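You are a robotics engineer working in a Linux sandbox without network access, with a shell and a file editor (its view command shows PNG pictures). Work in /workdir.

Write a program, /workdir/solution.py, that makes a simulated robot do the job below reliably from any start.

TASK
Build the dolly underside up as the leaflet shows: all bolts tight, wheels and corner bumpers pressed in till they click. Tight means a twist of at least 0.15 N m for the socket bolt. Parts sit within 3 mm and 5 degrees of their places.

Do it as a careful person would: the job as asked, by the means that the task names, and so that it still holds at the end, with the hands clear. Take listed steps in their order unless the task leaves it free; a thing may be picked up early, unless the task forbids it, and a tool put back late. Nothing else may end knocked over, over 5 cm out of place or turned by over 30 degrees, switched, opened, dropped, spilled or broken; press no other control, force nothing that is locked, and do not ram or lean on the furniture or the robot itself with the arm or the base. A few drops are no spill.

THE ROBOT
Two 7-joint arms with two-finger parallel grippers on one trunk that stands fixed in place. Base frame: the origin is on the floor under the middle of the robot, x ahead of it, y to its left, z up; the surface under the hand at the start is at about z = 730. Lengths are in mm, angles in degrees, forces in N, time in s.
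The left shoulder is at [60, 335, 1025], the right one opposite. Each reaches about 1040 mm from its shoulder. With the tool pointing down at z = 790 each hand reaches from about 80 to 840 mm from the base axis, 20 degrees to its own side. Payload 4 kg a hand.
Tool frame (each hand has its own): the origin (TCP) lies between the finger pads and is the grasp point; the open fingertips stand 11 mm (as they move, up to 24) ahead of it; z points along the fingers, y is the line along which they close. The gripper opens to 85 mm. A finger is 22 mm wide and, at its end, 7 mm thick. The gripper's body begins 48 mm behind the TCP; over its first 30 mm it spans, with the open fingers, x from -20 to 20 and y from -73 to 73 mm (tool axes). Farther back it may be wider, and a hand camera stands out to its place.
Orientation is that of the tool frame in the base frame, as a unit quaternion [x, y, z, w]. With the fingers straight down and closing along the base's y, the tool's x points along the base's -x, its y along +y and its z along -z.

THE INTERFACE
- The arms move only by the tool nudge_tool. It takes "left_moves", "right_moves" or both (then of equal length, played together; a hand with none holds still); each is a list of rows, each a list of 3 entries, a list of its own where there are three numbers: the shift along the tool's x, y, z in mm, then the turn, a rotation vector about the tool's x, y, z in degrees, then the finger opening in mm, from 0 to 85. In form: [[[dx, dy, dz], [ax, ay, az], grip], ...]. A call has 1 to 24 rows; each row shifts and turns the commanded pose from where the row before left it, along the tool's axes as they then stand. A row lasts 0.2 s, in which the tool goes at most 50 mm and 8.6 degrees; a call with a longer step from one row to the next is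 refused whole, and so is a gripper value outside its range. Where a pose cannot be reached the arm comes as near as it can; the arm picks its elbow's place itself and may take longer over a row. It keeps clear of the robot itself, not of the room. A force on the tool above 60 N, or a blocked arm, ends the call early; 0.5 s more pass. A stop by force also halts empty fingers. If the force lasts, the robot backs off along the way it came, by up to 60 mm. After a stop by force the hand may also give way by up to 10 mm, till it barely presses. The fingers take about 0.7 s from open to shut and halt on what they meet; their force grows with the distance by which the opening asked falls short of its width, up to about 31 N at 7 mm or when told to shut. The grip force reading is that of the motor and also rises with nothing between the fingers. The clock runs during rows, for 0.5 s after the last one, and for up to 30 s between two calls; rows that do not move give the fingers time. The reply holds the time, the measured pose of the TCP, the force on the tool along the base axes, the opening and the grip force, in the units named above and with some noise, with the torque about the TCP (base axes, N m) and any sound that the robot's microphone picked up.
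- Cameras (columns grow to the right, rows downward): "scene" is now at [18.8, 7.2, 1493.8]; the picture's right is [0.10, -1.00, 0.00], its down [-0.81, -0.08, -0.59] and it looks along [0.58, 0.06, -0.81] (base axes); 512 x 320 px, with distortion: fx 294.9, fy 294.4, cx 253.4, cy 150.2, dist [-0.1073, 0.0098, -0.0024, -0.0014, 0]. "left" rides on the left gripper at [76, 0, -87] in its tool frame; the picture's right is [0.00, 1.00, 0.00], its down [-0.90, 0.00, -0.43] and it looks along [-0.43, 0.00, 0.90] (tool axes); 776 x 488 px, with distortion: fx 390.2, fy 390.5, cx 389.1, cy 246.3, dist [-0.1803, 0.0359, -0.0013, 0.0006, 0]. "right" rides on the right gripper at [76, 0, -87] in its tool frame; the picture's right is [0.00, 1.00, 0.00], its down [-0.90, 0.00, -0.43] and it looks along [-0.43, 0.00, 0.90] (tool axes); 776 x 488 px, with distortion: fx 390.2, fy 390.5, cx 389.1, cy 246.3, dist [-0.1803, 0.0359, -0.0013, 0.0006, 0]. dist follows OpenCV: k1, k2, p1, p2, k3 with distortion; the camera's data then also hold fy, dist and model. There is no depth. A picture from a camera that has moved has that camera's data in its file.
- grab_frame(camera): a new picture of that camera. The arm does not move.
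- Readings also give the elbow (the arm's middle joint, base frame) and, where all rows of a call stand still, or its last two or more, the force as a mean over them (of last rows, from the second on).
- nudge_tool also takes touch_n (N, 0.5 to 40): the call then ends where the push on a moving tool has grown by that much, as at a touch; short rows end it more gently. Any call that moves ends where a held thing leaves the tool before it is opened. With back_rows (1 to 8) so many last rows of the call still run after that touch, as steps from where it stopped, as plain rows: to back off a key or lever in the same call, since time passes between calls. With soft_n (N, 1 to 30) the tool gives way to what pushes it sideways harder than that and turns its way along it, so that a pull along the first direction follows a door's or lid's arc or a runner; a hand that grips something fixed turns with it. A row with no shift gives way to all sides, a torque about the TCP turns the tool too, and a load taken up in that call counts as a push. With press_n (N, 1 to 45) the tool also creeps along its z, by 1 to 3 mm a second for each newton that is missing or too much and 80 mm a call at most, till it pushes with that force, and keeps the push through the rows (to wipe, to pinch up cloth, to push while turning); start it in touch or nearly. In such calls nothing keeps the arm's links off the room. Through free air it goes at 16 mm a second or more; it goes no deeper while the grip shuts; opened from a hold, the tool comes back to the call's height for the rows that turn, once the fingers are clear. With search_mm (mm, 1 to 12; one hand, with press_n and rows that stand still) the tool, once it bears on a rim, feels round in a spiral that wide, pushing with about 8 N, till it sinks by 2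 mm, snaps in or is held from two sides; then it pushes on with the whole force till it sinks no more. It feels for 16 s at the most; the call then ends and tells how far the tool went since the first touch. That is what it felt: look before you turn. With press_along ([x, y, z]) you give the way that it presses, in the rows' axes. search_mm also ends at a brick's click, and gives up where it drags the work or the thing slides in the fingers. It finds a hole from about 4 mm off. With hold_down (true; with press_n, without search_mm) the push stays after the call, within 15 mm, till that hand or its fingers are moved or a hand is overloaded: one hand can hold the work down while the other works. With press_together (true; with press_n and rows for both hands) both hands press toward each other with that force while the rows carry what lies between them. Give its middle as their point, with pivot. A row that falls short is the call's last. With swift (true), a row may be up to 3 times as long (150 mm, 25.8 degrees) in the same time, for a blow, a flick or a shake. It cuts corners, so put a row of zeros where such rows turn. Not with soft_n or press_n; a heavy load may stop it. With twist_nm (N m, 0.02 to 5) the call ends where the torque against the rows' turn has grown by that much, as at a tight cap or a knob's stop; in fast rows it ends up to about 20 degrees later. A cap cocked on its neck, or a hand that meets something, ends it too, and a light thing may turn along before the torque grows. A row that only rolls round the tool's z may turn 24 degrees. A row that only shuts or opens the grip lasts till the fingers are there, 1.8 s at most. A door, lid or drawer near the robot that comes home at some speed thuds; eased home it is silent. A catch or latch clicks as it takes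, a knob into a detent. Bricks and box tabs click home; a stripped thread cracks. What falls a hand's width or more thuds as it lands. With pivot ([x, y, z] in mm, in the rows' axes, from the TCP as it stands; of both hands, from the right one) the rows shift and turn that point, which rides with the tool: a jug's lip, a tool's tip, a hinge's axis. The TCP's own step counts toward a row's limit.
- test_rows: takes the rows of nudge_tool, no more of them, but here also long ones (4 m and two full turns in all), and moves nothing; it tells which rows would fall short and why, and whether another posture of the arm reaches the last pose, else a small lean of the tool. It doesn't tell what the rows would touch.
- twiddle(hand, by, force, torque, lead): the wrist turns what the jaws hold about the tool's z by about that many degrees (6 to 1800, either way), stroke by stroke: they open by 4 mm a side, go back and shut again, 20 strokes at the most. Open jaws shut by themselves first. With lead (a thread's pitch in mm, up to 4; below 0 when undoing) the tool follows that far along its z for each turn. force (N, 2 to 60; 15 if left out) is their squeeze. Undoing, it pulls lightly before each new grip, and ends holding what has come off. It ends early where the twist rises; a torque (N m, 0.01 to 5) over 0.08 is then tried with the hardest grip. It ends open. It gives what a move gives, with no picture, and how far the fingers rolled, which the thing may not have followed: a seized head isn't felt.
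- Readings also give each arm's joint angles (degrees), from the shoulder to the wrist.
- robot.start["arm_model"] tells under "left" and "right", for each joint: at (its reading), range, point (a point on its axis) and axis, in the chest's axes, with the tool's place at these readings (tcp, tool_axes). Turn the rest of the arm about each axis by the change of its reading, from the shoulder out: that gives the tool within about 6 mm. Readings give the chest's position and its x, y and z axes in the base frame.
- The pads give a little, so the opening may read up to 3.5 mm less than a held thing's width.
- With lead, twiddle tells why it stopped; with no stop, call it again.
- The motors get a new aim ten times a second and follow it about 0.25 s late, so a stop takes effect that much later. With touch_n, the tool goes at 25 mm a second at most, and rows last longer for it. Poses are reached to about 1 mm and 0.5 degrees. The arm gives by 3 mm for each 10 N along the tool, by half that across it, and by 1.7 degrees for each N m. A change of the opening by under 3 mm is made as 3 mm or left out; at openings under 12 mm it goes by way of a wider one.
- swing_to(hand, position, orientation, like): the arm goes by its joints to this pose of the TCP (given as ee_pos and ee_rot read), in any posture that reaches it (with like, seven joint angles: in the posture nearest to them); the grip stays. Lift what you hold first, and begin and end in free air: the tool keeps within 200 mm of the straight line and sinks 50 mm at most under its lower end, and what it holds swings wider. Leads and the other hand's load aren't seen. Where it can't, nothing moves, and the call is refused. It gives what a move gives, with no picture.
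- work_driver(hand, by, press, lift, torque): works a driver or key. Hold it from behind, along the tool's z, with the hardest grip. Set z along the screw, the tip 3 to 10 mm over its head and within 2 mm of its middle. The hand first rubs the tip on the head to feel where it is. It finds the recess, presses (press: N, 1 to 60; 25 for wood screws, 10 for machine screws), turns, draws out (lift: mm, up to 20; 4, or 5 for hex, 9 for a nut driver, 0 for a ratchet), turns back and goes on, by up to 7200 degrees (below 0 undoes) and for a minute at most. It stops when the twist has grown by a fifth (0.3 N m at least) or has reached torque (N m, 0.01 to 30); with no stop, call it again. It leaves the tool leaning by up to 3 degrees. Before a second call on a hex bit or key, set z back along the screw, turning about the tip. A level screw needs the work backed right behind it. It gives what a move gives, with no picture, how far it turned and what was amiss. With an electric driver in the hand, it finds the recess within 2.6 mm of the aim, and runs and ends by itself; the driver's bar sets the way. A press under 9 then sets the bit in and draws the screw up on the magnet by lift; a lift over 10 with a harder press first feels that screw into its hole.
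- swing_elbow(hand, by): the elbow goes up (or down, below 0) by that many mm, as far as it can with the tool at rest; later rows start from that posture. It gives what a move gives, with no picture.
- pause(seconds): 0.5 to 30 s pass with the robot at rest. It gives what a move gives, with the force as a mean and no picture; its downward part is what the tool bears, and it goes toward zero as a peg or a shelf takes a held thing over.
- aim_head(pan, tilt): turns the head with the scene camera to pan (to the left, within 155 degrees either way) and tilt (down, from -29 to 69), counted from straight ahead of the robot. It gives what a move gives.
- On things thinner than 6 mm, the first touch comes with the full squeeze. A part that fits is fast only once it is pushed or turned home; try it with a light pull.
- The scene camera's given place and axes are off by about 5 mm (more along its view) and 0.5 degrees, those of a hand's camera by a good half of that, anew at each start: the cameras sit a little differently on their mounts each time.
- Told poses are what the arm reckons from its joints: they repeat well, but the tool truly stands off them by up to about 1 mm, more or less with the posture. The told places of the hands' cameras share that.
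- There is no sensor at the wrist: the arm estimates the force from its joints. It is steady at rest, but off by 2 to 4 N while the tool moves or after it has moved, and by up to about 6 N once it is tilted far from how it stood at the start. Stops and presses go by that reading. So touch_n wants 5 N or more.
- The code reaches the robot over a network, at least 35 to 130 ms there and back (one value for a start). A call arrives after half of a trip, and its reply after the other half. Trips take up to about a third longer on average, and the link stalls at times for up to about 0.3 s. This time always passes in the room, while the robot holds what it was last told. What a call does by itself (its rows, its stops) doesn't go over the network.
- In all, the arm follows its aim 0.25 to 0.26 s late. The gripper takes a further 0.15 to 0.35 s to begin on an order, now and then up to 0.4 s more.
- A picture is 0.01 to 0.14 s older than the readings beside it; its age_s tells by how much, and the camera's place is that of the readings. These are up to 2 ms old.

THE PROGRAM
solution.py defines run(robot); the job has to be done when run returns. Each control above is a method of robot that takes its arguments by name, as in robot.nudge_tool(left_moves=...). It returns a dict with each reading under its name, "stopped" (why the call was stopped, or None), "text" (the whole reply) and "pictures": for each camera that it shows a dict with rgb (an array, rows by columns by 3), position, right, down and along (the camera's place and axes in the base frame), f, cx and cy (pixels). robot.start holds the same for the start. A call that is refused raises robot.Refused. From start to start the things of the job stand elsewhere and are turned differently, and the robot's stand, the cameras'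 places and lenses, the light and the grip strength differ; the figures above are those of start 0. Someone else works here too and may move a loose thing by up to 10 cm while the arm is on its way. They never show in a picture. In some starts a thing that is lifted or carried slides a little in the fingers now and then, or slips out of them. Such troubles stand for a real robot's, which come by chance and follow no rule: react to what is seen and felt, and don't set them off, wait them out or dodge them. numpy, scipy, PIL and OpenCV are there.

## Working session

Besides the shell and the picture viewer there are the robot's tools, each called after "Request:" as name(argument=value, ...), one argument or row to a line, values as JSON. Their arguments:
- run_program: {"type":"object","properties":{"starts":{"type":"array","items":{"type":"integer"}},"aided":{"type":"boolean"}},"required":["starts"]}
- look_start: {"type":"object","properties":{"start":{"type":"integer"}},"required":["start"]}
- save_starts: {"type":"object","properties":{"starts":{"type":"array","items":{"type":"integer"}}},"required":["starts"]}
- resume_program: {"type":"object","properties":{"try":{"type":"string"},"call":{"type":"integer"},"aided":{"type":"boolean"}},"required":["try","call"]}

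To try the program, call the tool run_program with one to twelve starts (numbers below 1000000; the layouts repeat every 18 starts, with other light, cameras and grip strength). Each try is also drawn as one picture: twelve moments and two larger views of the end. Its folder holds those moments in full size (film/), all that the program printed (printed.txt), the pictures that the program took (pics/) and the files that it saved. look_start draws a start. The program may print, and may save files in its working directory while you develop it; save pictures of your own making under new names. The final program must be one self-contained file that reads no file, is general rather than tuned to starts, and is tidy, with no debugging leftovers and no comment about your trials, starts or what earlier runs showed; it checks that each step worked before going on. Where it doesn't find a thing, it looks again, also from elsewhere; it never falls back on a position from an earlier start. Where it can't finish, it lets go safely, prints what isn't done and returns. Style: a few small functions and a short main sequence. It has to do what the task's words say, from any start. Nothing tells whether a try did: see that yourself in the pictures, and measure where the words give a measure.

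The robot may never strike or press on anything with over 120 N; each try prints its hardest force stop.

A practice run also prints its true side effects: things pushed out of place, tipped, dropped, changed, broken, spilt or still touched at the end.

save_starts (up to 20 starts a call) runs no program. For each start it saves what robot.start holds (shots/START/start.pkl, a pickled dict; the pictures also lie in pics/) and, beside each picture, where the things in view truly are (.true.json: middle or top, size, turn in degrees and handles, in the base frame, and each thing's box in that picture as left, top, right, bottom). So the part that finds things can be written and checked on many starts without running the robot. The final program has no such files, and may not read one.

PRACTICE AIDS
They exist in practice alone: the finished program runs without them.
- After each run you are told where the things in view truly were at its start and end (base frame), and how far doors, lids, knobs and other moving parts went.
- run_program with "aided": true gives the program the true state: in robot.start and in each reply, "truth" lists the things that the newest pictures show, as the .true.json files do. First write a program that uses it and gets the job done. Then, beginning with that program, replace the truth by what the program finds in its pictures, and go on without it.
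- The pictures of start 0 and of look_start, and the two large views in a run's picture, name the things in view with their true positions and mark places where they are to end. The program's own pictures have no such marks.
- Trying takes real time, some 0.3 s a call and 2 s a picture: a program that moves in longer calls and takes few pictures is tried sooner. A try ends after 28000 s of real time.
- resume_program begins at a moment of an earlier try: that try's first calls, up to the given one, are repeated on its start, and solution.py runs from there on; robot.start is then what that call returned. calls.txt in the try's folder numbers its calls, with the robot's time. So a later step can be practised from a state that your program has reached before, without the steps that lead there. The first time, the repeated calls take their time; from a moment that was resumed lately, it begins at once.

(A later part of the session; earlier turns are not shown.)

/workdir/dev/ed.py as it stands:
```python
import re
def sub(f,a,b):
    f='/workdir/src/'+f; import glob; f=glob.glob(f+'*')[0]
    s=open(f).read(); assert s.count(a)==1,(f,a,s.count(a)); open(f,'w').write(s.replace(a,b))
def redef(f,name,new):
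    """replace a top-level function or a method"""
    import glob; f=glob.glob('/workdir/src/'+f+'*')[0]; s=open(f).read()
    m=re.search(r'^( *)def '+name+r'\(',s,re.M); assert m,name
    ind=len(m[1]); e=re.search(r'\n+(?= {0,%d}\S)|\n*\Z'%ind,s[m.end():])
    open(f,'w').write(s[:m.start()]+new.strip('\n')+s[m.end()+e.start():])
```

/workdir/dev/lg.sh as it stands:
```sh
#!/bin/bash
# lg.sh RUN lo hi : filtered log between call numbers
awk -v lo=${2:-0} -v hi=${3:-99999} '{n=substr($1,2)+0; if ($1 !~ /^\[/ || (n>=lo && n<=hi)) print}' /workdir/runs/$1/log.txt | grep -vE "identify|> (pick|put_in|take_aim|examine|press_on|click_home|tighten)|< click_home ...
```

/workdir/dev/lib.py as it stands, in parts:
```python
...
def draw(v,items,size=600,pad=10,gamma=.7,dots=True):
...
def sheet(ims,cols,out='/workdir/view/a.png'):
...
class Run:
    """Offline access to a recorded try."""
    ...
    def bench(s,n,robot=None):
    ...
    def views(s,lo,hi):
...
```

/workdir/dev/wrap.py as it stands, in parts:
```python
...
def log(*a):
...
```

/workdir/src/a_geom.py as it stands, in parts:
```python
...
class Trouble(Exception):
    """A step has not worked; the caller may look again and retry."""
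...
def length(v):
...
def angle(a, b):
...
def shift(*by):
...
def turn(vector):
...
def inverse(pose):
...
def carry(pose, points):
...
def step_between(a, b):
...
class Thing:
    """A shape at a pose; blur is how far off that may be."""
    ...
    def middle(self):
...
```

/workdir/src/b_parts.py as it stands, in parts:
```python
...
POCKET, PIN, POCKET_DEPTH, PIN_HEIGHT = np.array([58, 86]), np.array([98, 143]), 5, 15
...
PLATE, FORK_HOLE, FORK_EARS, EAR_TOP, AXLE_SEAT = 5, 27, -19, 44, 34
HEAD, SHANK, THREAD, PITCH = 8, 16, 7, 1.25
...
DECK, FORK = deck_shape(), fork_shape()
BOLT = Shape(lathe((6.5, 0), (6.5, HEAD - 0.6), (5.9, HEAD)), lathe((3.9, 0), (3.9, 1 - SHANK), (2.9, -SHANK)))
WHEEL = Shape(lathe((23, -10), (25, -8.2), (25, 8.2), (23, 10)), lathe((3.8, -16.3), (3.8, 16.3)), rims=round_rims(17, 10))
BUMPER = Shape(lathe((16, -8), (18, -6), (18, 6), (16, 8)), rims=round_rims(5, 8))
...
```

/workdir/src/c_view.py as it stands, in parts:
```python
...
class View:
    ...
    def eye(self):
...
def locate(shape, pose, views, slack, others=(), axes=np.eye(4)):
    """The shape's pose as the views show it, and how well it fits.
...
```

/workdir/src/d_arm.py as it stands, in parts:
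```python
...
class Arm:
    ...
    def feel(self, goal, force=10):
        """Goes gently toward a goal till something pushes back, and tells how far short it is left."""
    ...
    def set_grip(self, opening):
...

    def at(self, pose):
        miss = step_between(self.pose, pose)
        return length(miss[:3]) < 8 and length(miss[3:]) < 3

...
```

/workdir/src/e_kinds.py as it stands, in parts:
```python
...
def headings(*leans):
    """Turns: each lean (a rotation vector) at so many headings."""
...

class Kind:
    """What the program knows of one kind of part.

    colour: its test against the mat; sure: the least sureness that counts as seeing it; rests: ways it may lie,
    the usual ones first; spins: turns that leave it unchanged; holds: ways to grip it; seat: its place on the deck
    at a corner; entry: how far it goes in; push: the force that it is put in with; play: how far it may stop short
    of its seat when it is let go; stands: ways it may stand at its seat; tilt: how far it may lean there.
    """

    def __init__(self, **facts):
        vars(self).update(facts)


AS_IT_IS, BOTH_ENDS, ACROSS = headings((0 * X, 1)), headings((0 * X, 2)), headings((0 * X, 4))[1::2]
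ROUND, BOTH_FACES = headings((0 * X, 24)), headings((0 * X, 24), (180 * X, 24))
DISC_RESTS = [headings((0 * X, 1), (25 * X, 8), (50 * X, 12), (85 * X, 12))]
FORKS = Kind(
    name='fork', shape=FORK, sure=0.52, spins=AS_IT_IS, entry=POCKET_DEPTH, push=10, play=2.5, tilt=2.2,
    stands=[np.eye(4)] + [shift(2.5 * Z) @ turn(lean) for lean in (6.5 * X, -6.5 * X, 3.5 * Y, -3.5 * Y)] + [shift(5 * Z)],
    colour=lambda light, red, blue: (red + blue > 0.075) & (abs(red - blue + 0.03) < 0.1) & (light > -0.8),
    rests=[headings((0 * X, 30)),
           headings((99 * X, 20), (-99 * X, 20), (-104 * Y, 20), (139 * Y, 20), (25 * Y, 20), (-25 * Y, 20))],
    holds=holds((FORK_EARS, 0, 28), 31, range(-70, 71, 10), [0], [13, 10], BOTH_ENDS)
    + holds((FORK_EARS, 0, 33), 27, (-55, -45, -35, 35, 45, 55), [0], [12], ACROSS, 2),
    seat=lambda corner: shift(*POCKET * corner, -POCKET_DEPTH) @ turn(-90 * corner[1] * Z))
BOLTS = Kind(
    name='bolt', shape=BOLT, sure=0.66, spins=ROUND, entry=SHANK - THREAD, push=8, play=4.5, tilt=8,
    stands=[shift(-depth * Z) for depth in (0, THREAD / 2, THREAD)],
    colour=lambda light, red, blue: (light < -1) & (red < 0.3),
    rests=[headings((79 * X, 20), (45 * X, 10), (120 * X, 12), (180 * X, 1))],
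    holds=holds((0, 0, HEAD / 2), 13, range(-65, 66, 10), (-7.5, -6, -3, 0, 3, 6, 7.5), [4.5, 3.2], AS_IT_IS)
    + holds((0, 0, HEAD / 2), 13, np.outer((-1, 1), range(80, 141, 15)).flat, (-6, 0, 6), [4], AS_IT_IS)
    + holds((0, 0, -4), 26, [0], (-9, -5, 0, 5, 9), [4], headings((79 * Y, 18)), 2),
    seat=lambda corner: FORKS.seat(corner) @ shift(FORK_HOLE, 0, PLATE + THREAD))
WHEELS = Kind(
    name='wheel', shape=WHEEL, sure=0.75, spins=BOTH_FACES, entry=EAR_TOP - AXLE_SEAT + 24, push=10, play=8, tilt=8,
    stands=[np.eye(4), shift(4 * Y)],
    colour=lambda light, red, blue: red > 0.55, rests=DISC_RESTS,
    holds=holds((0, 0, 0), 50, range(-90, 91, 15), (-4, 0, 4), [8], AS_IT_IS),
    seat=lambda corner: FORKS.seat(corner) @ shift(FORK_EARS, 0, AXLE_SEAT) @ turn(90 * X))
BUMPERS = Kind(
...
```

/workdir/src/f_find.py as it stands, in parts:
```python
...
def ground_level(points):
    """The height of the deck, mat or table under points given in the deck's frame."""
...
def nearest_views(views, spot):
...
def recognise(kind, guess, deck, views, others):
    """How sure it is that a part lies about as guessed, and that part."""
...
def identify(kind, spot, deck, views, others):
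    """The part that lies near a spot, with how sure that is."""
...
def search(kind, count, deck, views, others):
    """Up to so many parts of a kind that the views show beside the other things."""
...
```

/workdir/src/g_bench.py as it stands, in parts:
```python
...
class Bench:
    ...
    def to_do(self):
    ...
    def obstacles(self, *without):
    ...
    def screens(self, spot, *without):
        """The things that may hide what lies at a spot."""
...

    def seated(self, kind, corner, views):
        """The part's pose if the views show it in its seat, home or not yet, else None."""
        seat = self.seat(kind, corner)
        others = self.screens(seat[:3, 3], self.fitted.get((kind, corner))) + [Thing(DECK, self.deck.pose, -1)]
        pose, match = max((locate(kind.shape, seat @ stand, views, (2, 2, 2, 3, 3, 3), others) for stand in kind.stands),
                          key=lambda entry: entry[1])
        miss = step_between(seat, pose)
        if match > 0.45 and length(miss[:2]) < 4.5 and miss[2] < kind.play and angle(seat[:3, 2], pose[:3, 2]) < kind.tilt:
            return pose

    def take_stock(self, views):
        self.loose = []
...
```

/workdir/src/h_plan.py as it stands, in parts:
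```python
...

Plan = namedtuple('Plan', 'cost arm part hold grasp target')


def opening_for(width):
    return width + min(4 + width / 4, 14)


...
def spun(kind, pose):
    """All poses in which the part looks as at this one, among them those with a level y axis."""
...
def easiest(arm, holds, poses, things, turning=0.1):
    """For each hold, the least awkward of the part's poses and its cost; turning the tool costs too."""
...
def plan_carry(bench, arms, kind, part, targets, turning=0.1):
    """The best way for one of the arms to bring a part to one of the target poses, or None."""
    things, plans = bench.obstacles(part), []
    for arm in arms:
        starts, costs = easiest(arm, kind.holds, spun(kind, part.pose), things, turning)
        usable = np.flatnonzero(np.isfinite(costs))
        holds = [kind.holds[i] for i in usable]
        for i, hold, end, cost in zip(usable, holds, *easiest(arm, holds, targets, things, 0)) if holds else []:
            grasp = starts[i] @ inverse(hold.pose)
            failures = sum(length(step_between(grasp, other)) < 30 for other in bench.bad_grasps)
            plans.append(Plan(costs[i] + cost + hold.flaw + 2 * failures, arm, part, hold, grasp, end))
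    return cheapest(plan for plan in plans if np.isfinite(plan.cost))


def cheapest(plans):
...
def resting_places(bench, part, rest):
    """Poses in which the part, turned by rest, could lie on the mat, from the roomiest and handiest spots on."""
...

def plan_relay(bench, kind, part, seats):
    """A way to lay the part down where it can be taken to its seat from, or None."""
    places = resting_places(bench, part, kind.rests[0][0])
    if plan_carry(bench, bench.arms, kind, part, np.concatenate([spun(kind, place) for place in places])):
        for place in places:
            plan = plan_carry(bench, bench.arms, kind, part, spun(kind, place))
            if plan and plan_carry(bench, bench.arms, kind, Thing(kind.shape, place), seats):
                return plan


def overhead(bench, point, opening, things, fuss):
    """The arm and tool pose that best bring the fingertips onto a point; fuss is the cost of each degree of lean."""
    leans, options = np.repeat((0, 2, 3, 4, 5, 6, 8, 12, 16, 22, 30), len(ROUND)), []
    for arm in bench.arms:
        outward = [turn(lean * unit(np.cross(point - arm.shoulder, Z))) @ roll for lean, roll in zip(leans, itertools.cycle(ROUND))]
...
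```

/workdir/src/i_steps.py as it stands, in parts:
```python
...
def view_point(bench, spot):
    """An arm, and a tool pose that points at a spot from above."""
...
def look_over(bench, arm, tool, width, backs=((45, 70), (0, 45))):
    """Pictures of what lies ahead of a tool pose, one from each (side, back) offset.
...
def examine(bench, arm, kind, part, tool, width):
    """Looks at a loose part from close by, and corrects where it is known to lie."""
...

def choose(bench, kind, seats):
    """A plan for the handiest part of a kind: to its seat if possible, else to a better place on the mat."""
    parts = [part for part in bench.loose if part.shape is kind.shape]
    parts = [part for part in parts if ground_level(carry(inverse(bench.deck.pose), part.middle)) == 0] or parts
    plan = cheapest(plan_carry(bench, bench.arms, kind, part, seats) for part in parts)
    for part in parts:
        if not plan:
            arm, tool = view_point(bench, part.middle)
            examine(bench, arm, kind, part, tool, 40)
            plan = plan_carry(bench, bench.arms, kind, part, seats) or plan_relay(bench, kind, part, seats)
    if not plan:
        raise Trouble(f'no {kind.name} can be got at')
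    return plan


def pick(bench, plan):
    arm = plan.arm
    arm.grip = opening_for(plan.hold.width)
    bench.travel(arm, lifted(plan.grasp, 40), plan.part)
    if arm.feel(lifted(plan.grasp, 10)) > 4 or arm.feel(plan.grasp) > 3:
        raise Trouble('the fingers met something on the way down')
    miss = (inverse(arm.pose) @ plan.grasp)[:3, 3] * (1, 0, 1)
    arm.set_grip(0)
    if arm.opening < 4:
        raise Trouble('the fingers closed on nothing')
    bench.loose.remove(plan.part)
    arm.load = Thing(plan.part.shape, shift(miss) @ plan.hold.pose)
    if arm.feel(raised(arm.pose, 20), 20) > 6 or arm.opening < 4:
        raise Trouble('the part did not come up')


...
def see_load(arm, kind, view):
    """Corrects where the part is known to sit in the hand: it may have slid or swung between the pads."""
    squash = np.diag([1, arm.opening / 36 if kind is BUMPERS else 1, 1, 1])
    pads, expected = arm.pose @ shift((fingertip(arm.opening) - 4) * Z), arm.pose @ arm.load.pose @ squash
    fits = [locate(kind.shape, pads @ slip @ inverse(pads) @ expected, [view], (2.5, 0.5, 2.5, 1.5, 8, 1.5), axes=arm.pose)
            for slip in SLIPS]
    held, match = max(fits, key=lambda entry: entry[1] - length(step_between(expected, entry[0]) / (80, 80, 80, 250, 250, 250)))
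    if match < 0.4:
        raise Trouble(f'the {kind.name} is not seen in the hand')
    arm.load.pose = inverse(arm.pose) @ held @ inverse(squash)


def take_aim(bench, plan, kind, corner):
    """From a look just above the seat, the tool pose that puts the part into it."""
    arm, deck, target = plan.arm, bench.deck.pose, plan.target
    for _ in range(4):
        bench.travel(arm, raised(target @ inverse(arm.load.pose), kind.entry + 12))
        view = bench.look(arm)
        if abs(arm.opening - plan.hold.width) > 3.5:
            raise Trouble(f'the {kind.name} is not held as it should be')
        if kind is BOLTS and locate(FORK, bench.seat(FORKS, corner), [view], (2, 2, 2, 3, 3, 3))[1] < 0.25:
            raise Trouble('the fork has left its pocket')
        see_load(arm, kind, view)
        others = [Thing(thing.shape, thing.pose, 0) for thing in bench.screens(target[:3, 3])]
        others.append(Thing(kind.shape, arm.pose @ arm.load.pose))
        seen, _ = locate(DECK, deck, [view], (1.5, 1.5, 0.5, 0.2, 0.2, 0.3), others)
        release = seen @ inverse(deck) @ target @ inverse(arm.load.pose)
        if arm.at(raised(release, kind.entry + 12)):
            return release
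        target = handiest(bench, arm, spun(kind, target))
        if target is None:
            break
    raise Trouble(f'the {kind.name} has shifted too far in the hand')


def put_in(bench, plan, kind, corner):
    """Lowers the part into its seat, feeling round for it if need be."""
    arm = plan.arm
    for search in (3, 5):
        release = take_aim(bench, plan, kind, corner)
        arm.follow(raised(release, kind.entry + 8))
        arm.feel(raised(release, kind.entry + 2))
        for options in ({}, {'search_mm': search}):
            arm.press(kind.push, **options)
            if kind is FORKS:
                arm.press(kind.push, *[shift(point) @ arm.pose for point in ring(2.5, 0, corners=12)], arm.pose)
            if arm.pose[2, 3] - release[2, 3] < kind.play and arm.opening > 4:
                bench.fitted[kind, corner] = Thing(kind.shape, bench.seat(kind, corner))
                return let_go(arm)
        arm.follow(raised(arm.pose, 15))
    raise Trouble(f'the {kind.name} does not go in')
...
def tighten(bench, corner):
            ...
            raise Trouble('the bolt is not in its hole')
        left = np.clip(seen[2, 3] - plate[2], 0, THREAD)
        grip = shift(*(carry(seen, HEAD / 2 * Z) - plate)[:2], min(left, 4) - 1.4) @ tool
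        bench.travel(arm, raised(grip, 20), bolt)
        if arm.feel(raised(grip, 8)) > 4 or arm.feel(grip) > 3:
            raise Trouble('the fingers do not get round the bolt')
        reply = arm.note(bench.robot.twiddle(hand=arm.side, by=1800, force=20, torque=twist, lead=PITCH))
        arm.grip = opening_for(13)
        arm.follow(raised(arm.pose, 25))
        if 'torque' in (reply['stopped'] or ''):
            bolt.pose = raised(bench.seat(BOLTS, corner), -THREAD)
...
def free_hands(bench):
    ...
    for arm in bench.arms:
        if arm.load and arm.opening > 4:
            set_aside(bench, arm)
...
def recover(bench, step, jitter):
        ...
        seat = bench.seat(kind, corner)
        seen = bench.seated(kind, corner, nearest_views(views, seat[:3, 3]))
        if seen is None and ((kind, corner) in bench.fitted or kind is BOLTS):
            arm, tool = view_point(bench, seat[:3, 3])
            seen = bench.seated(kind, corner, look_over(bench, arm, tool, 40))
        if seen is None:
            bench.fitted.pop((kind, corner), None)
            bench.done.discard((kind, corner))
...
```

View /workdir/view/a.png

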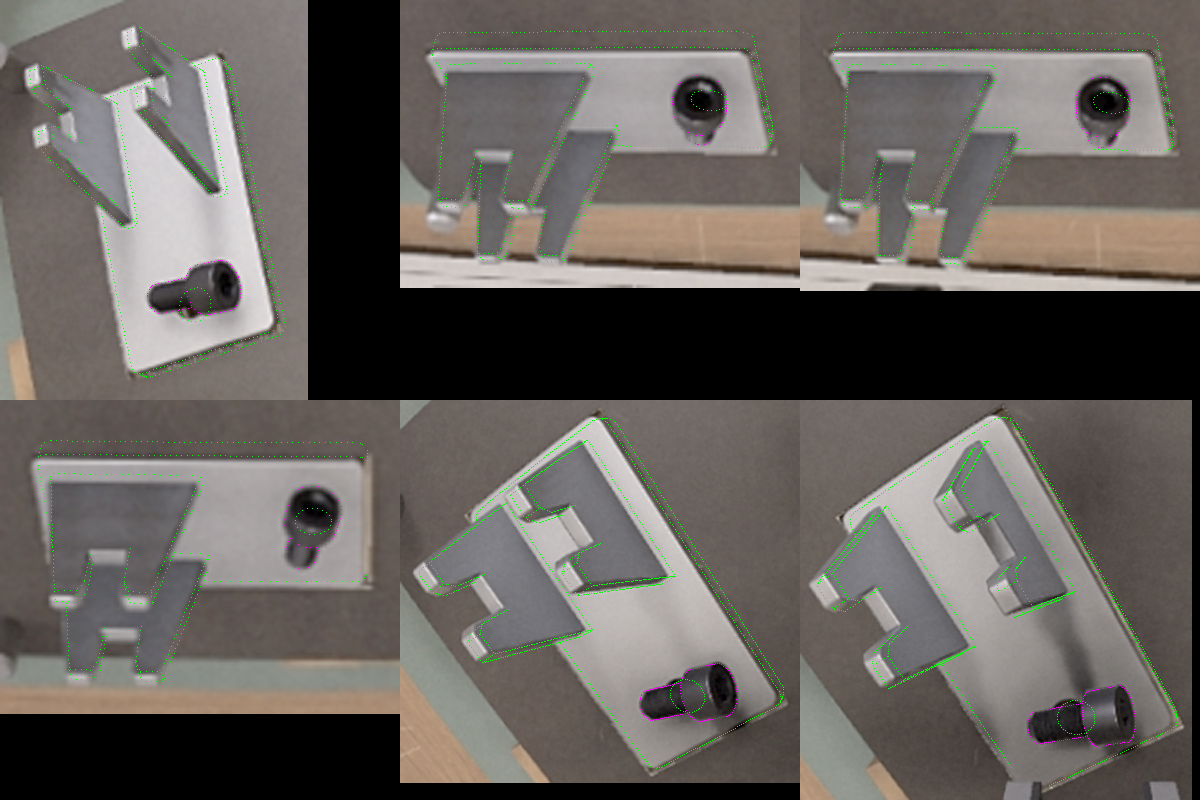

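```bash
cd /workdir; cat > /tmp/t.py <<'EOF'
exec(open('/workdir/dev/lib.py').read())
r=Run('018_start27'); B=r.bench(198); V=r.views(199,247)
seat=B.seat(BOLTS,(1,-1)); B.take_stock(V)
p=min(B.loose,key=lambda p:length(p.middle-seat[:3,3]))
W=r.views(248,255); O=B.screens(seat[:3,3],p)
s,t=recognise(BOLTS,p.pose,B.deck.pose,W,O); print(s,t.middle,angle(t.pose[:3,2],Z))
s,t=identify(BOLTS,np.r_[p.middle[:2],760],B.deck.pose,W,O); print(s,t.middle,angle(t.pose[:3,2],Z))
t0=time.time()
pl=plan_carry(B,B.arms,BOLTS,p,spun(BOLTS,seat)); print(time.time()-t0, pl and (pl.cost,pl.arm.side,angle(pl.grasp[:3,2],-Z),pl.hold.width))
# leaning bolts
for run,a,b,c in (('018_start32',383,390,(-1,-1)),('018_start32',439,444,(-1,-1))):
    r=Run(run); B=r.bench(a); W=r.views(a,b); seat=B.seat(BOLTS,c); O=B.screens(seat[:3,3])
    s,t=identify(BOLTS,seat[:3,3]-7*Z,B.deck.pose,W,O); print(run,a,s,t and (t.middle-seat[:3,3],angle(t.pose[:3,2],Z)))
    if a==383:
        V=r.views(391,438); B.take_stock(V); print([(p.middle,angle(p.pose[:3,2],Z)) for p in B.loose if p.shape is BOLT],seat[:3,3])
        sheet([draw(v,[(FORK,B.seat(FORKS,c)),(BOLT,t.pose)],size=400) for v in W+nearest_views(V,seat[:3,3])],3)
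EOF
python /tmp/t.py; dev/lg.sh 018_start32 445 520
```

```text
1.1862493878114289 [741.62  39.92 765.19] 76.57795280252351
1.2027737201675188 [741.62  39.91 765.21] 76.61944176395937
1.0179879665374756 (np.float64(7.5178492356261355), 'left', np.float64(11.528502721534892), 13)
018_start32 383 0.9803722463518094 (array([-6.26, -1.43,  0.61]), np.float64(32.76662916579593))
[(array([ 418.12, -274.34,  748.43]), np.float64(73.48249610932437))] [476.92  -8.14 766.98]
018_start32 439 0.9575477888079802 (array([-6.99, -2.5 , -0.16]), np.float64(36.644237045769046))
[492 1032] < seated bolt False 4 0.43 [-1.9 0.5 -6.3 0.1 -1.1 -0.3] 0.27 0.42 0.43
[498 1037] < seated bolt True 2 0.56 [-3.9 0.4 -7. -0.4 -1.5 -0.2] 0.23 0.47 0.56
[498 1037] < seated fork True 4 0.65 [0.5 -0.7 -1.1 0.1 -0.1 -0. ] 0.65 0.64 0.62 0.63 0.62 0.61
[498 1037] stock wh[479.5 490.2 759.9]/0 wh[390.7 475.9 760.1]/1 wh[465.7 377.2 760. ]/0 wh[365.7 207. 759. ]/1 bu[519.3 -398.3 750.1]/2 bu[466.9 -407.2 745.9]/37 bu[342.3 -146.5 750.3]/2 bu[326.4 -76
[498 1037] > install bolt (-1,-1)
[504 1050] < seated bolt True 2 0.46 [-2.8 1.1 -7.3 -0.4 -1. -0.2] 0.28 0.28 0.46
[509 1115] twiddle right {'by': 1800} [477.5, -8.0, 784.5] F [-1.1, -0.3, -1.0] w 20.0 fingers rolled: 811.0 | strokes: 6
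[517 1126] < seated bolt True 2 0.89 [0.4 -0.2 -1.2 0.3 0.1 -0.2] 0.89 0.89 0.63
```

View /workdir/view/a.png

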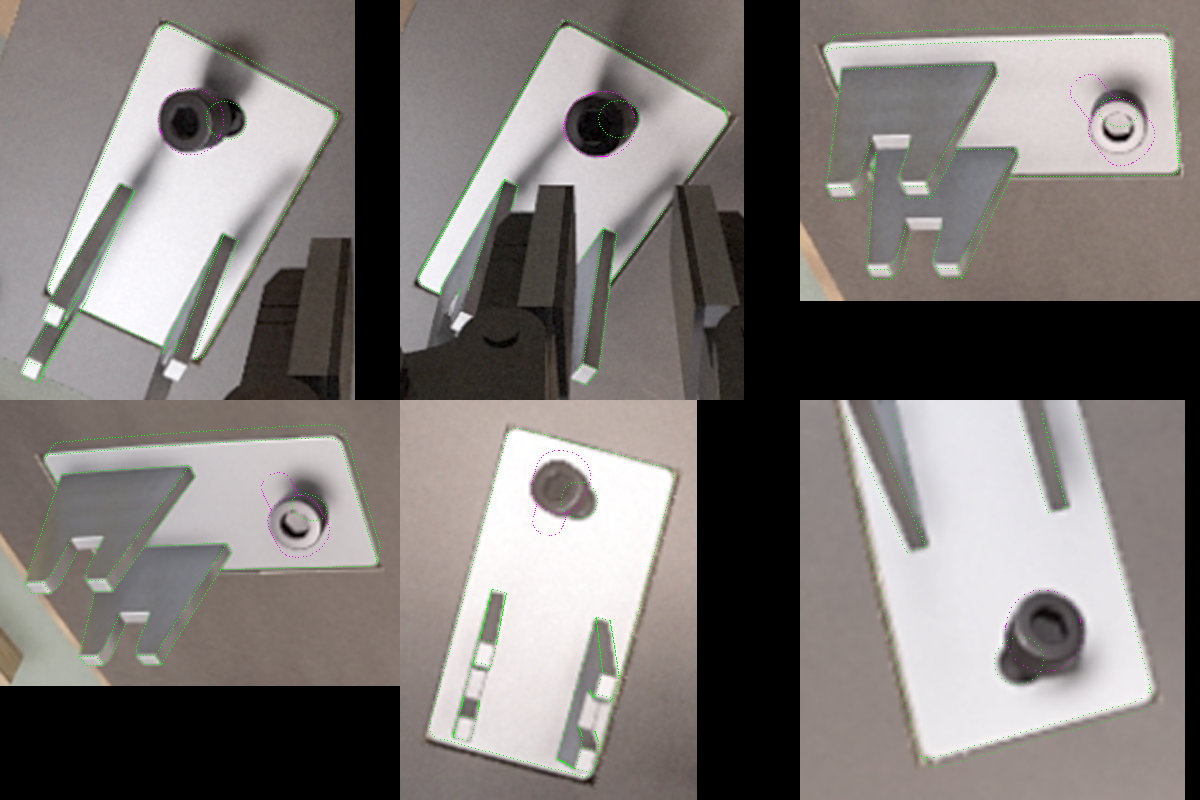

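```bash
cd /workdir; cat > /tmp/t.py <<'EOF'
exec(open('/workdir/dev/lib.py').read())
stands=BOLTS.stands+list(shift(-THREAD*Z)@headings((22*X,8))@shift(THREAD*Z))
ims=[]
for run,a,b,c in (('018_start32',383,390,(-1,-1)),('018_start32',439,444,(-1,-1)),('018_start32',493,498,(-1,-1)),('018_start32',499,504,(-1,-1)),('018_start32',510,517,(-1,-1)),('018_start27',191,198,(1,-1)),('018_start27',248,255,(1,-1)),('018_start35',246,251,(1,-1))):
    r=Run(run); B=r.bench(a); W=r.views(a,b); seat=B.seat(BOLTS,c); O=B.screens(seat[:3,3],B.fitted.get((BOLTS,c)))+[Thing(DECK,B.deck.pose,-1)]
    t=time.time()
    F=[locate(BOLT,seat@s,W,(2,2,2,3,3,3),O) for s in stands]
    print(run,a,len(W),' '.join(f'{m:.2f}' for _,m in F), round(time.time()-t,1))
    F=[f for f in F if length(step_between(seat,f[0])[:2])<9]
    p,m=max(F,key=lambda e:e[1]); print('   ',step_between(seat,p)[:3],angle(p[:3,2],Z),m)
    ims+=[draw(v,[(BOLT,p)],size=200,pad=15) for v in W[:2]]
sheet(ims,4)
EOF
python /tmp/t.py
```

```text
018_start32 383 2 0.24 0.35 0.38 0.15 0.17 0.25 0.50 0.72 0.46 0.17 0.17 0.4
    [-4.44  1.84  0.86] 22.692658960479395 0.7214049859408799
018_start32 439 2 0.30 0.31 0.41 0.17 0.20 0.36 0.39 0.80 0.45 0.15 0.16 0.4
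    [-4.32  1.19  0.49] 23.11698972039345 0.8001393732658296
018_start32 493 2 0.23 0.47 0.56 0.13 0.15 0.27 0.63 0.85 0.50 0.19 0.14 0.4
    [-4.23  0.99 -0.75] 23.42223779463348 0.8545592908923224
018_start32 499 2 0.28 0.28 0.46 0.14 0.17 0.38 0.57 0.78 0.38 0.20 0.18 1.2
    [-4.37  1.5   0.57] 23.070037235013046 0.7819510095584111
018_start32 510 2 0.89 0.89 0.63 0.45 0.46 0.56 0.41 0.50 0.44 0.69 0.61 0.4
    [ 0.4  -0.15 -1.21] 0.3412762114380271 0.8939476465608011
018_start27 191 2 0.33 0.33 0.35 0.31 0.33 0.42 0.31 0.34 0.34 0.24 0.25 0.4
    [-1.62  2.15 -1.8 ] 23.24045892428935 0.4185946236703941
018_start27 248 2 0.33 0.30 0.31 0.22 0.28 0.30 0.37 0.37 0.30 0.27 0.22 0.4
    [-2.35  0.98  0.54] 22.590536136891945 0.37119836278921425
018_start35 246 2 0.18 0.20 0.25 0.10 0.12 0.24 0.22 0.16 0.16 0.17 0.17 0.4
    [-0.96  2.26 -8.1 ] 0.8264851052405594 0.24857929936853562
```

View /workdir/view/a.png

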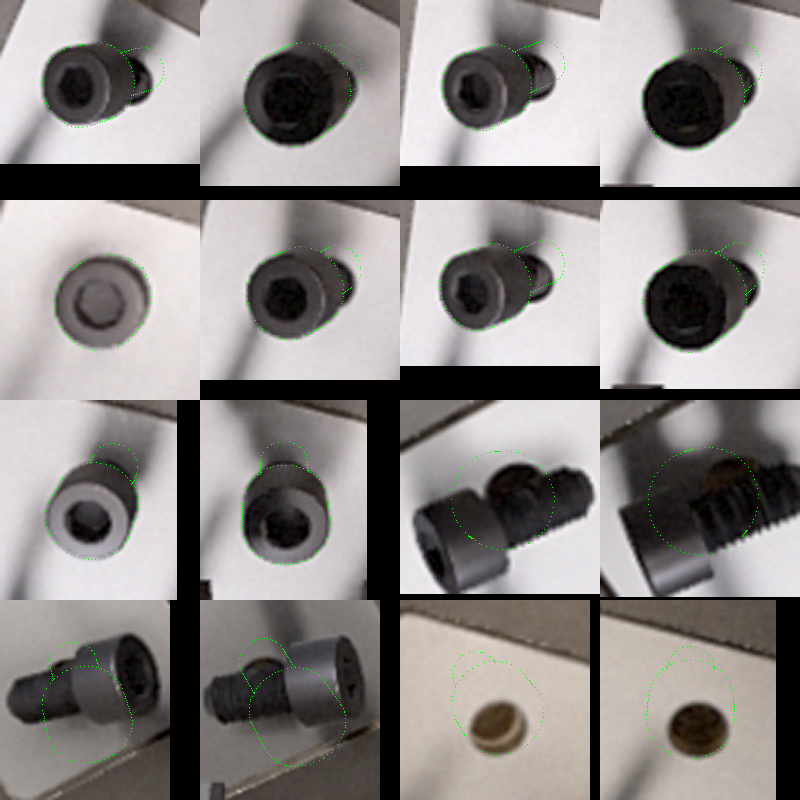

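```bash
cd /workdir; for k in fork wheel bumper bolt; do echo $k held: $(grep -h "held $k" runs/01[5-8]*/log.txt | awk '{for(i=1;i<=NF;i++) if($i=="held") print $(i+3)}' | sort -n | head -12 | tr '\n' ' '); echo $k seated: $(grep -h "seated $k True 2" runs/01[78]*/log.txt | awk '{for(i=1;i<=NF;i++) if($i=="seated") print $(i+4)}' | sort -n | head -12 | tr '\n' ' '); done; python - <<'EOF'
import re,glob
for f in sorted(glob.glob('/workdir/runs/018*/log.txt')):
    out=[];on=False
    for l in open(f):
        if '> install' in l: on='bumper' in l
        if on and "'press_n': 16" in l: out.append(('S' if 'search' in l else '|')+re.search(r' w (\S+)',l)[1])
    print(f[-10:-8],' '.join(out))
EOF
```

```text
fork held: 0.59 0.60 0.61 0.62 0.62 0.63 0.63 0.63 0.64 0.64 0.64 0.64
fork seated: 0.62 0.64 0.65 0.66 0.66 0.66 0.67 0.67 0.67 0.67 0.68 0.69
wheel held: 0.57 0.58 0.62 0.64 0.65 0.68 0.68 0.69 0.70 0.71 0.71 0.73
wheel seated: 0.69 0.70 0.70 0.71 0.71 0.72 0.75 0.75 0.76 0.76 0.78 0.78
bumper held: 0.60 0.63 0.65 0.66 0.67 0.68 0.68 0.68 0.68 0.68 0.69 0.69
bumper seated: 0.68 0.70 0.70 0.71 0.73 0.74 0.74 0.74 0.74 0.75 0.75 0.76
bolt held: 0.54 0.66 0.71 0.77 0.77 0.77 0.78 0.81 0.81 0.81 0.82 0.82
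bolt seated: 0.46 0.56 0.63 0.70 0.71 0.72 0.72 0.72 0.72 0.72 0.72 0.73
18 |35.5 |35.5 |35.2 |35.2
22 |31.6 S34.8 |35.2 |31.2 S34.8 |34.8
23 
25 |35.7 |35.7 |36.0 |36.0
26 |34.8 |35.6 |35.2 |35.6
27 
28 |34.8 |35.1 |31.5 S34.8 |35.7
30 |35.9 |35.5 |35.1 |34.7 S34.7
31 |35.6 |32.0 S35.6 |31.2 S31.2 |31.2 S31.2 |32.0 S32.0 |32.0 S36.0 |35.2 S35.2
32 |36.0 |35.3 |32.0 S34.7 |35.6
33 |35.2 |35.6 |35.6 |35.2
35 |35.2 |32.0 S35.6 |35.6 |35.6
```

```bash
cd /workdir; cat > /tmp/e.py <<'EOF'
exec(open('dev/ed.py').read())
sub('d',"""    def at(self, pose):""","""    def holds_something(self):
        return self.opening > max(self.grip + 1, 4)

    def at(self, pose):""")
s=open('src/e_kinds.py').read()
a=s.index('class Kind:'); 
s=s[:a]+'''class Kind:
    """What the program knows of one kind of part.

    name, shape  what it is called and looks like
    colour       its test of lightness, redness and blueness against the mat
    sure, match  the least sureness that counts as seeing it loose, and the least fit in the hand or at its seat
    rests        ways it may lie, the usual ones first
    spins        turns that leave it unchanged
    holds        ways to grip it
    clamp        the opening asked when gripping it
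    fuss         the cost of each degree of a steep lean of the tool when picking it up
    seat         its place on the deck at a corner
    entry, push  how far it goes in, and with what force
    stands       ways it may stand at its seat before it is made fast
    play, tilt   how far it may then stand proud, and lean
    """
    match, clamp, fuss, tilt = 0.45, 0, 0, 8

    def __init__(self, **facts):
        vars(self).update(facts)


AS_IT_IS, BOTH_ENDS, ACROSS = headings((0 * X, 1)), headings((0 * X, 2)), headings((0 * X, 4))[1::2]
ROUND, BOTH_FACES = headings((0 * X, 24)), headings((0 * X, 24), (180 * X, 24))
DISC_RESTS = [headings((0 * X, 1), (25 * X, 8), (50 * X, 12), (85 * X, 12))]
FORKS = Kind(
    name='fork', shape=FORK, sure=0.52, spins=AS_IT_IS, entry=POCKET_DEPTH, push=10, play=2.5, tilt=2.2,
    colour=lambda light, red, blue: (red + blue > 0.075) & (abs(red - blue + 0.03) < 0.1) & (light > -0.8),
    rests=[headings((0 * X, 30)),
           headings((99 * X, 20), (-99 * X, 20), (-104 * Y, 20), (139 * Y, 20), (25 * Y, 20), (-25 * Y, 20))],
    holds=holds((FORK_EARS, 0, 28), 31, range(-70, 71, 10), [0], [13, 10], BOTH_ENDS)
    + holds((FORK_EARS, 0, 33), 27, (-55, -45, -35, 35, 45, 55), [0], [12], ACROSS, 2),
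    stands=[np.eye(4), shift(5 * Z)] + [shift(2.5 * Z) @ turn(lean) for lean in (6.5 * X, -6.5 * X, 3.5 * Y, -3.5 * Y)],
    seat=lambda corner: shift(*POCKET * corner, -POCKET_DEPTH) @ turn(-90 * corner[1] * Z))
BOLTS = Kind(
    name='bolt', shape=BOLT, sure=0.66, match=0.58, spins=ROUND, fuss=0.2, entry=SHANK - THREAD, push=8, play=4.5, tilt=30,
    colour=lambda light, red, blue: (light < -1) & (red < 0.3),
    rests=[headings((79 * X, 20), (45 * X, 10), (120 * X, 12), (180 * X, 1))],
    holds=holds((0, 0, HEAD / 2), 13, range(-65, 66, 10), (-7.5, -6, -3, 0, 3, 6, 7.5), [4.5, 3.2], AS_IT_IS)
    + holds((0, 0, HEAD / 2), 13, np.outer((-1, 1), range(80, 141, 15)).flat, (-6, 0, 6), [4], AS_IT_IS)
    + holds((0, 0, -9), 8, np.outer((-1, 1), range(80, 171, 15)).flat, (-4, 0, 4), [3], AS_IT_IS, 1)
    + holds((0, 0, -4), 26, [0], (-9, -5, 0, 5, 9), [4], headings((79 * Y, 18)), 2),
    stands=[shift(-depth * Z) for depth in (0, THREAD / 2, THREAD)]
    + list(shift(-THREAD * Z) @ headings((22 * X, 8)) @ shift(THREAD * Z)),
    seat=lambda corner: FORKS.seat(corner) @ shift(FORK_HOLE, 0, PLATE + THREAD))
WHEELS = Kind(
    name='wheel', shape=WHEEL, sure=0.75, spins=BOTH_FACES, entry=EAR_TOP - AXLE_SEAT + 24, push=10, play=8,
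    colour=lambda light, red, blue: red > 0.55, rests=DISC_RESTS,
    holds=holds((0, 0, 0), 50, range(-90, 91, 15), (-4, 0, 4), [8], AS_IT_IS),
    stands=[np.eye(4), shift(4 * Y)],
    seat=lambda corner: FORKS.seat(corner) @ shift(FORK_EARS, 0, AXLE_SEAT) @ turn(90 * X))
BUMPERS = Kind(
    name='bumper', shape=BUMPER, sure=0.7, spins=BOTH_FACES, clamp=30, entry=PIN_HEIGHT, push=16, play=8,
    colour=lambda light, red, blue: blue < -0.45, rests=DISC_RESTS,
    holds=holds((0, 0, 0), 34, range(-45, 46, 15), (-6, 0, 6), [5.5, 3], AS_IT_IS),
    stands=[np.eye(4), shift(4 * Z)],
    seat=lambda corner: shift(*PIN * corner, 8))
KINDS = [FORKS, BOLTS, WHEELS, BUMPERS]
'''
open('src/e_kinds.py','w').write(s)
redef('g','seated','''
    def seated(self, kind, corner, views):
        """The part's pose if the views show it in its seat, home or not yet, else None."""
        seat = self.seat(kind, corner)
        others = self.screens(seat[:3, 3], self.fitted.get((kind, corner))) + [Thing(DECK, self.deck.pose, -1)]
        fits = [locate(kind.shape, seat @ stand, views, (2, 2, 2, 3, 3, 3), others) for stand in kind.stands]
        pose, match = max(fits, key=lambda entry: entry[1] * (length(step_between(seat, entry[0])[:3]) < 12))
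        miss, lean = step_between(seat, pose), angle(seat[:3, 2], pose[:3, 2])
        if match > kind.match and length(miss[:2]) < 4.5 + lean / 10 and miss[2] < kind.play and lean < kind.tilt:
            return pose
''')
sub('h',"Plan = namedtuple('Plan', 'cost arm part hold grasp target')","Plan = namedtuple('Plan', 'cost arm kind part hold grasp target')")
sub('h',"""            plans.append(Plan(costs[i] + cost + hold.flaw + 2 * failures, arm, part, hold, grasp, end))
""","""            cost += costs[i] + hold.flaw + 2 * failures + kind.fuss * max(angle(grasp[:3, 2], -Z) - 15, 0)
            plans.append(Plan(cost, arm, kind, part, hold, grasp, end))
""")
redef('h','plan_relay','''
def plan_relay(bench, kind, part, seats):
    """A way to lay the part down where it is easily taken to its seat from, at the cost of the harder leg; or None."""
    places, plans = resting_places(bench, part, kind.rests[0][0]), []
    first = plan_carry(bench, bench.arms, kind, part, np.concatenate([spun(kind, place) for place in places]))
    for place in places if first else []:
        onward = plan_carry(bench, bench.arms, kind, Thing(kind.shape, place), seats)
        plan = onward and plan_carry(bench, bench.arms, kind, part, spun(kind, place))
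        if plan:
            plans.append(plan._replace(cost=max(plan.cost, onward.cost) + 3))
            if plans[-1].cost < max(first.cost + 4, AWKWARD):
                break
    return cheapest(plans)
''')
sub('h',"""

def opening_for""","""AWKWARD = 14


def opening_for""")
redef('i','choose','''
def choose(bench, kind, seats):
    """A plan for the handiest part of a kind: to its seat, or to a better place on the mat if that is much easier."""
    parts = [part for part in bench.loose if part.shape is kind.shape]
    parts = [part for part in parts if ground_level(carry(inverse(bench.deck.pose), part.middle)) == 0] or parts
    plan = cheapest(plan_carry(bench, bench.arms, kind, part, seats) for part in parts)
    if plan and plan.cost > AWKWARD:
        plan = cheapest([plan, plan_relay(bench, kind, plan.part, seats)])
    for part in parts:
        if not plan:
            arm, tool = view_point(bench, part.middle)
            examine(bench, arm, kind, part, tool, 40)
            plan = cheapest([plan_carry(bench, bench.arms, kind, part, seats), plan_relay(bench, kind, part, seats)])
    if not plan:
        raise Trouble(f'no {kind.name} can be got at')
    return plan
''')
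sub('i',"""    arm.set_grip(0)
    if arm.opening < 4:
""","""    arm.set_grip(plan.kind.clamp)
    if not arm.holds_something():
""")
sub('i',"> 6 or arm.opening < 4:","> 6 or not arm.holds_something():")
sub('i',"if match < 0.4:","if match < kind.match:")
sub('i',"< kind.play and arm.opening > 4:","< kind.play and arm.holds_something():")
sub('i',"if arm.load and arm.opening > 4:","if arm.load and arm.holds_something():")
sub('i',"""        if abs(arm.opening - plan.hold.width) > 3.5:""","""        if abs(arm.opening - plan.hold.width) > 3.5 or not arm.holds_something():""")
sub('i',"""        left = np.clip(seen[2, 3] - plate[2], 0, THREAD)
        grip = shift(*(carry(seen, HEAD / 2 * Z) - plate)[:2], min(left, 4) - 1.4) @ tool
""","""        head, foot = carry(seen, [HEAD / 2 * Z, -THREAD * Z])
        grip = shift(*(head - plate)[:2], np.clip(seen[2, 3] - plate[2], 0, 4) - 1.4) @ tool
""")
sub('i',"""            raise Trouble('the fingers do not get round the bolt')
""","""            raise Trouble('the fingers do not get round the bolt')
        if angle(seen[:3, 2], Z) > 10:
            arm.set_grip(0)
            arm.feel(shift(*(foot - head)[:2], 0) @ grip)
""")
sub('i',"""        seen = bench.seated(kind, corner, nearest_views(views, seat[:3, 3]))
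        if seen is None and ((kind, corner) in bench.fitted or kind is BOLTS):
            arm, tool = view_point(bench, seat[:3, 3])
            seen = bench.seated(kind, corner, look_over(bench, arm, tool, 40))
        if seen is None:
""","""        if bench.seated(kind, corner, look_over(bench, *view_point(bench, seat[:3, 3]), 40)) is None:
""")
EOF
python /tmp/e.py; cat > /tmp/t.py <<'EOF'
exec(open('/workdir/dev/lib.py').read())
def show(p): return p and f'{p.arm.side} c{p.cost:.1f} at {p.part.middle} t{angle(p.grasp[:3,2],-Z):.0f}>{angle((p.target@inverse(p.hold.pose))[:3,2],-Z):.0f} w{p.hold.width} to {p.target[:3,3]}'
for s in sys.argv[1:]:
    r=Run('018_start'+s)
    for n in r.states:
        B=r.bench(n); todo=B.to_do()
        if todo and todo[0][0] is BOLTS and todo[0] not in B.fitted and any(p.shape is BOLT for p in B.loose):
            seats=spun(BOLTS,B.seat(*todo[0])); t=time.time()
            parts=[p for p in B.loose if p.shape is BOLT]
            d=cheapest(plan_carry(B,B.arms,BOLTS,p,seats) for p in parts)
            print(s,n,show(d),round(time.time()-t,1),flush=True)
            if not d or d.cost>AWKWARD: print('      relay',show(plan_relay(B,BOLTS,d.part if d else parts[0],seats)),round(time.time()-t,1),flush=True)
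EOF
(python /tmp/t.py 18 22 25 26 28 > /tmp/o1 &  python /tmp/t.py 30 31 32 33 35 > /tmp/o2; wait); cat /tmp/o1 /tmp/o2
```

```text
18 292 left c7.4 at [ 398.51 -311.05  748.4 ] t11>65 w13 to [642.78  -8.52 767.  ] 10.0
18 357 left c7.6 at [ 398.51 -311.05  748.4 ] t11>65 w13 to [642.69 109.48 766.97] 6.9
18 438 right c8.8 at [ 503.45 -328.83  747.98] t13>65 w13 to [526.78  -8.61 767.04] 3.0
18 503 None 1.3
      relay right c26.4 at [ 509.26 -405.18  741.66] t62>0 w26 to [399.74  36.37 748.76] 7.6
18 563 None 0.7
      relay right c24.7 at [ 510.06 -406.47  741.05] t58>0 w26 to [399.73  46.37 748.76] 6.9
22 165 right c7.0 at [ 583.45 -214.69  748.61] t10>65 w13 to [593.56  91.32 767.12] 9.6
22 232 right c8.0 at [ 352.73 -162.77  748.17] t12>65 w13 to [593.26 209.32 767.05] 8.1
22 297 None 5.0
      relay right c13.7 at [404.18 201.44 747.9 ] t2>0 w26 to [ 431.18 -144.04  748.78] 14.7
22 387 None 2.5
      relay right c13.8 at [400.26   7.37 747.98] t3>1 w13 to [360.82  -4.22 748.63] 31.2
25 173 right c7.6 at [ 386.14 -329.7   748.48] t11>65 w13 to [592.69  41.06 766.93] 12.6
25 237 right c8.7 at [ 580.51 -311.25  748.1 ] t12>65 w13 to [592.39 159.06 766.9 ] 8.2
25 302 right c8.7 at [ 580.51 -311.25  748.1 ] t12>65 w13 to [476.69  40.76 767.08] 6.6
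25 372 left c25.2 at [423.76 -74.96 748.43] t51>25 w13 to [476.39 158.76 767.05] 3.4
      relay left c13.1 at [423.76 -74.96 748.43] t11>14 w13 to [349.64  45.5  748.93] 31.7
25 447 right c7.4 at [ 388.86 -189.63  748.32] t12>65 w13 to [476.39 158.76 767.05] 3.8
26 165 right c7.2 at [ 484.07 -309.21  748.09] t12>65 w13 to [693.18  41.43 767.13] 6.0
26 231 right c7.4 at [443.75 137.13 747.97] t12>65 w13 to [692.92 159.43 767.12] 5.2
26 296 left c7.2 at [446.2   96.55 747.93] t12>65 w13 to [577.18  41.18 767.02] 3.4
26 357 None 1.0
      relay right c14.0 at [501.61  90.78 748.05] t2>0 w26 to [450.27   5.98 748.58] 6.4
28 167 right c7.2 at [ 601.19 -252.26  748.38] t12>65 w13 to [692.64  -9.32 766.99] 6.0
28 230 right c7.9 at [ 496.69 -338.9   748.64] t11>65 w13 to [692.44 108.68 766.9 ] 4.8
28 295 left c7.8 at [ 446.34 -307.55  748.44] t12>65 w13 to [576.65  -9.53 767.08] 3.8
28 356 right c7.6 at [ 461.55 -337.93  748.66] t11>65 w13 to [576.44 108.47 766.99] 1.1
30 173 left c6.6 at [369.62 -79.38 748.81] t8>65 w13 to [542.38  41.66 767.02] 13.3
30 234 right c7.4 at [ 421.75 -178.12  748.44] t11>65 w13 to [541.92 159.66 766.93] 8.0
30 299 left c7.1 at [280.99 -87.65 748.35] t11>65 w13 to [426.38  41.22 767.01] 4.7
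30 360 right c7.8 at [ 412.48 -339.86  748.39] t12>65 w13 to [425.92 159.22 766.92] 2.7
31 173 right c6.8 at [ 469.82 -335.74  748.67] t12>65 w13 to [644.    41.05 767.19] 12.1
31 242 right c7.6 at [ 640.49 -298.83  749.04] t11>65 w13 to [643.48 159.05 767.  ] 7.7
31 311 left c7.2 at [429.65  73.59 748.03] t12>65 w13 to [528.    40.54 767.06] 7.5
31 372 right c6.9 at [ 640.49 -298.83  749.04] t11>65 w13 to [527.48 158.54 766.87] 2.3
32 224 left c6.6 at [ 367.91 -345.18  748.77] t16>55 w13 to [592.92  -7.94 766.95] 9.8
32 297 left c8.6 at [ 329.96 -306.28  747.65] t13>65 w13 to [592.71 110.06 767.05] 6.7
32 361 right c12.0 at [ 387.97 -253.56  747.91] t12>65 w13 to [476.92  -8.14 766.98] 5.1
32 541 right c7.4 at [ 418.36 -274.46  748.02] t11>65 w13 to [476.71 109.86 767.08] 3.8
33 166 right c7.5 at [357.58 -37.25 747.91] t12>65 w13 to [593.31  41.78 767.01] 13.5
33 232 right c7.9 at [357.58 -37.25 747.91] t12>65 w13 to [593.21 159.78 767.12] 11.3
33 295 right c8.5 at [388.1   63.97 747.88] t12>65 w13 to [477.31  41.69 766.93] 6.8
33 359 None 3.0
      relay right c13.1 at [482.16 -84.72 748.04] t3>0 w26 to [350.3   76.68 748.57] 15.2
35 171 right c7.7 at [ 368.75 -389.76  748.43] t10>65 w13 to [592.62 -58.86 767.03] 6.3
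35 257 right c7.8 at [ 368.72 -389.85  748.29] t11>65 w13 to [592.62 -58.86 767.03] 5.2
35 375 right c8.0 at [ 368.72 -389.85  748.29] t11>65 w13 to [592.45  59.14 767.02] 3.1
35 440 None 1.8
      relay right c13.4 at [ 490.63 -182.82  748.28] t3>0 w26 to [349.53  -4.13 748.75] 10.6
35 582 left c6.3 at [305.34 -91.65 741.5 ] t3>45 w13 to [476.45  58.98 767.04] 4.9
```

```bash
cd /workdir; dev/lg.sh 018_start18 500 600; cat > /tmp/t.py <<'EOF'
exec(open('/workdir/dev/lib.py').read())
r=Run('018_start18'); B=r.bench(503); p=[p for p in B.loose if p.shape is BOLT][0]
print(inverse(B.deck.pose)@p.pose)
W=r.views(504,509)+r.views(564,580)
sheet([draw(v,[(BOLT,p.pose)],size=400,pad=90) for v in W[:6]],3)
for q in B.loose: print(q.middle, length(q.middle-p.middle))
things=B.obstacles(p)
for arm in B.arms:
    st,c=easiest(arm,BOLTS.holds,spun(BOLTS,p.pose),things)
    for i in np.argsort(c)[:6]:
        g=st[i]@inverse(BOLTS.holds[i].pose); print(arm.side,round(c[i],1),BOLTS.holds[i].width,round(angle(g[:3,2],-Z)),BOLTS.holds[i].pose[:3,3])
EOF
python /tmp/t.py
```

```text
[502 1340] right {'press_n': 8} [526.3, -7.3, 791.7] F [-3.0, -1.3, 8.8] w 0.0 
[503 1341] < press_on -0.42
[503 1341] > install bolt (-1,1)
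[509 1347] < examine [510.5 -406.5 740.7]/115
[509 1347] TROUBLE no bolt can be got at
[509 1347] > recover (bolt,(-1,1)) -25
[557 1398] < seated bolt False 4 0.23 [0.5 -3.4 -8.5 1.2 -0. -0.1] 0.13 0.12 0.23
[563 1403] < seated bolt False 2 0.23 [-1.2 2.1 -7.2 -1. -0. -0.1] 0.09 0.16 0.23
[563 1403] < seated fork True 4 0.66 [1.4 0.3 -0.1 0. -0.1 -0. ] 0.66 0.66 0.66 0.66 0.66 0.66
[563 1403] stock wh[691.9 464.9 759.8]/0 wh[518. 483.9 759.7]/0 wh[449. 289.2 759.6]/1 wh[374.2 294.2 759.8]/1 bu[394.5 -129.6 750.6]/3 bu[608.2 -295.5 751. ]/4 bu[382.4 -30.7 750.7]/3 bu[385.4 -216.8
[563 1403] > install bolt (-1,1)
[569 1418] < examine [510.3 -406.6 740.6]/115
[569 1418] < choose Plan(right 15.9 at [510.3 -406.6 740.6] tilt 57>0 w26 hold [-8. -2.5 19. ] to [399.7 46.4 748.8])
[575 1426] < examine [510.4 -407.7 740.4]/113
[581 1436] < pick w 6.1 miss [0.3 0. 0.4]
[581 1436] > lay_down right [399.7 46.4 748.8]
[586 1444] < choose Plan(left 9.7 at [400.3 50.9 747.9] tilt 14>65 w13 hold [-6.6 0. 22.8] to [526.7 109.4 767. ])
[594 1456] < examine [400.2 50. 748.2]/76
[600 1467] < pick w 12.8 miss [0.2 0. -0. ]
[[   0.59   -0.48   -0.65  -78.4 ]
 [  -0.81   -0.28   -0.52 -457.62]
 [   0.06    0.83   -0.55  -20.71]
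 [   0.      0.      0.      1.  ]]
[691.45 465.23 759.77] 889.4505809099439
[517.66 484.07 759.75] 889.471951100435
[373.47 294.12 759.71] 712.5887849347918
[448.57 289.17 759.63] 697.2286776013918
[ 393.83 -129.93  750.08] 298.5853680626108
[381.9  -30.83 750.12] 395.5131404574297
[ 607.89 -295.29  750.85] 147.9443514260189
[ 384.89 -217.04  750.33] 225.69412510849688
[ 509.26 -405.18  741.66] 0.0
left inf 13 172 [-11.13   0.    21.47]
left inf 13 172 [-11.13   0.    22.77]
left inf 13 172 [-9.63  0.   21.47]
left inf 13 172 [-9.63  0.   22.77]
left inf 13 172 [-6.63  0.   21.47]
left inf 13 172 [-6.63  0.   22.77]
right 7.9 26 62 [-12.01  -2.52  18.97]
right 9.5 26 62 [-12.69  -1.34  18.97]
right 9.8 26 62 [-8.01 -2.52 18.97]
right 10.4 26 62 [-10.96  -3.4   18.97]
right 10.9 8 40 [-12.97   0.    22.08]
right 11.0 8 40 [12.97  0.   22.08]
```

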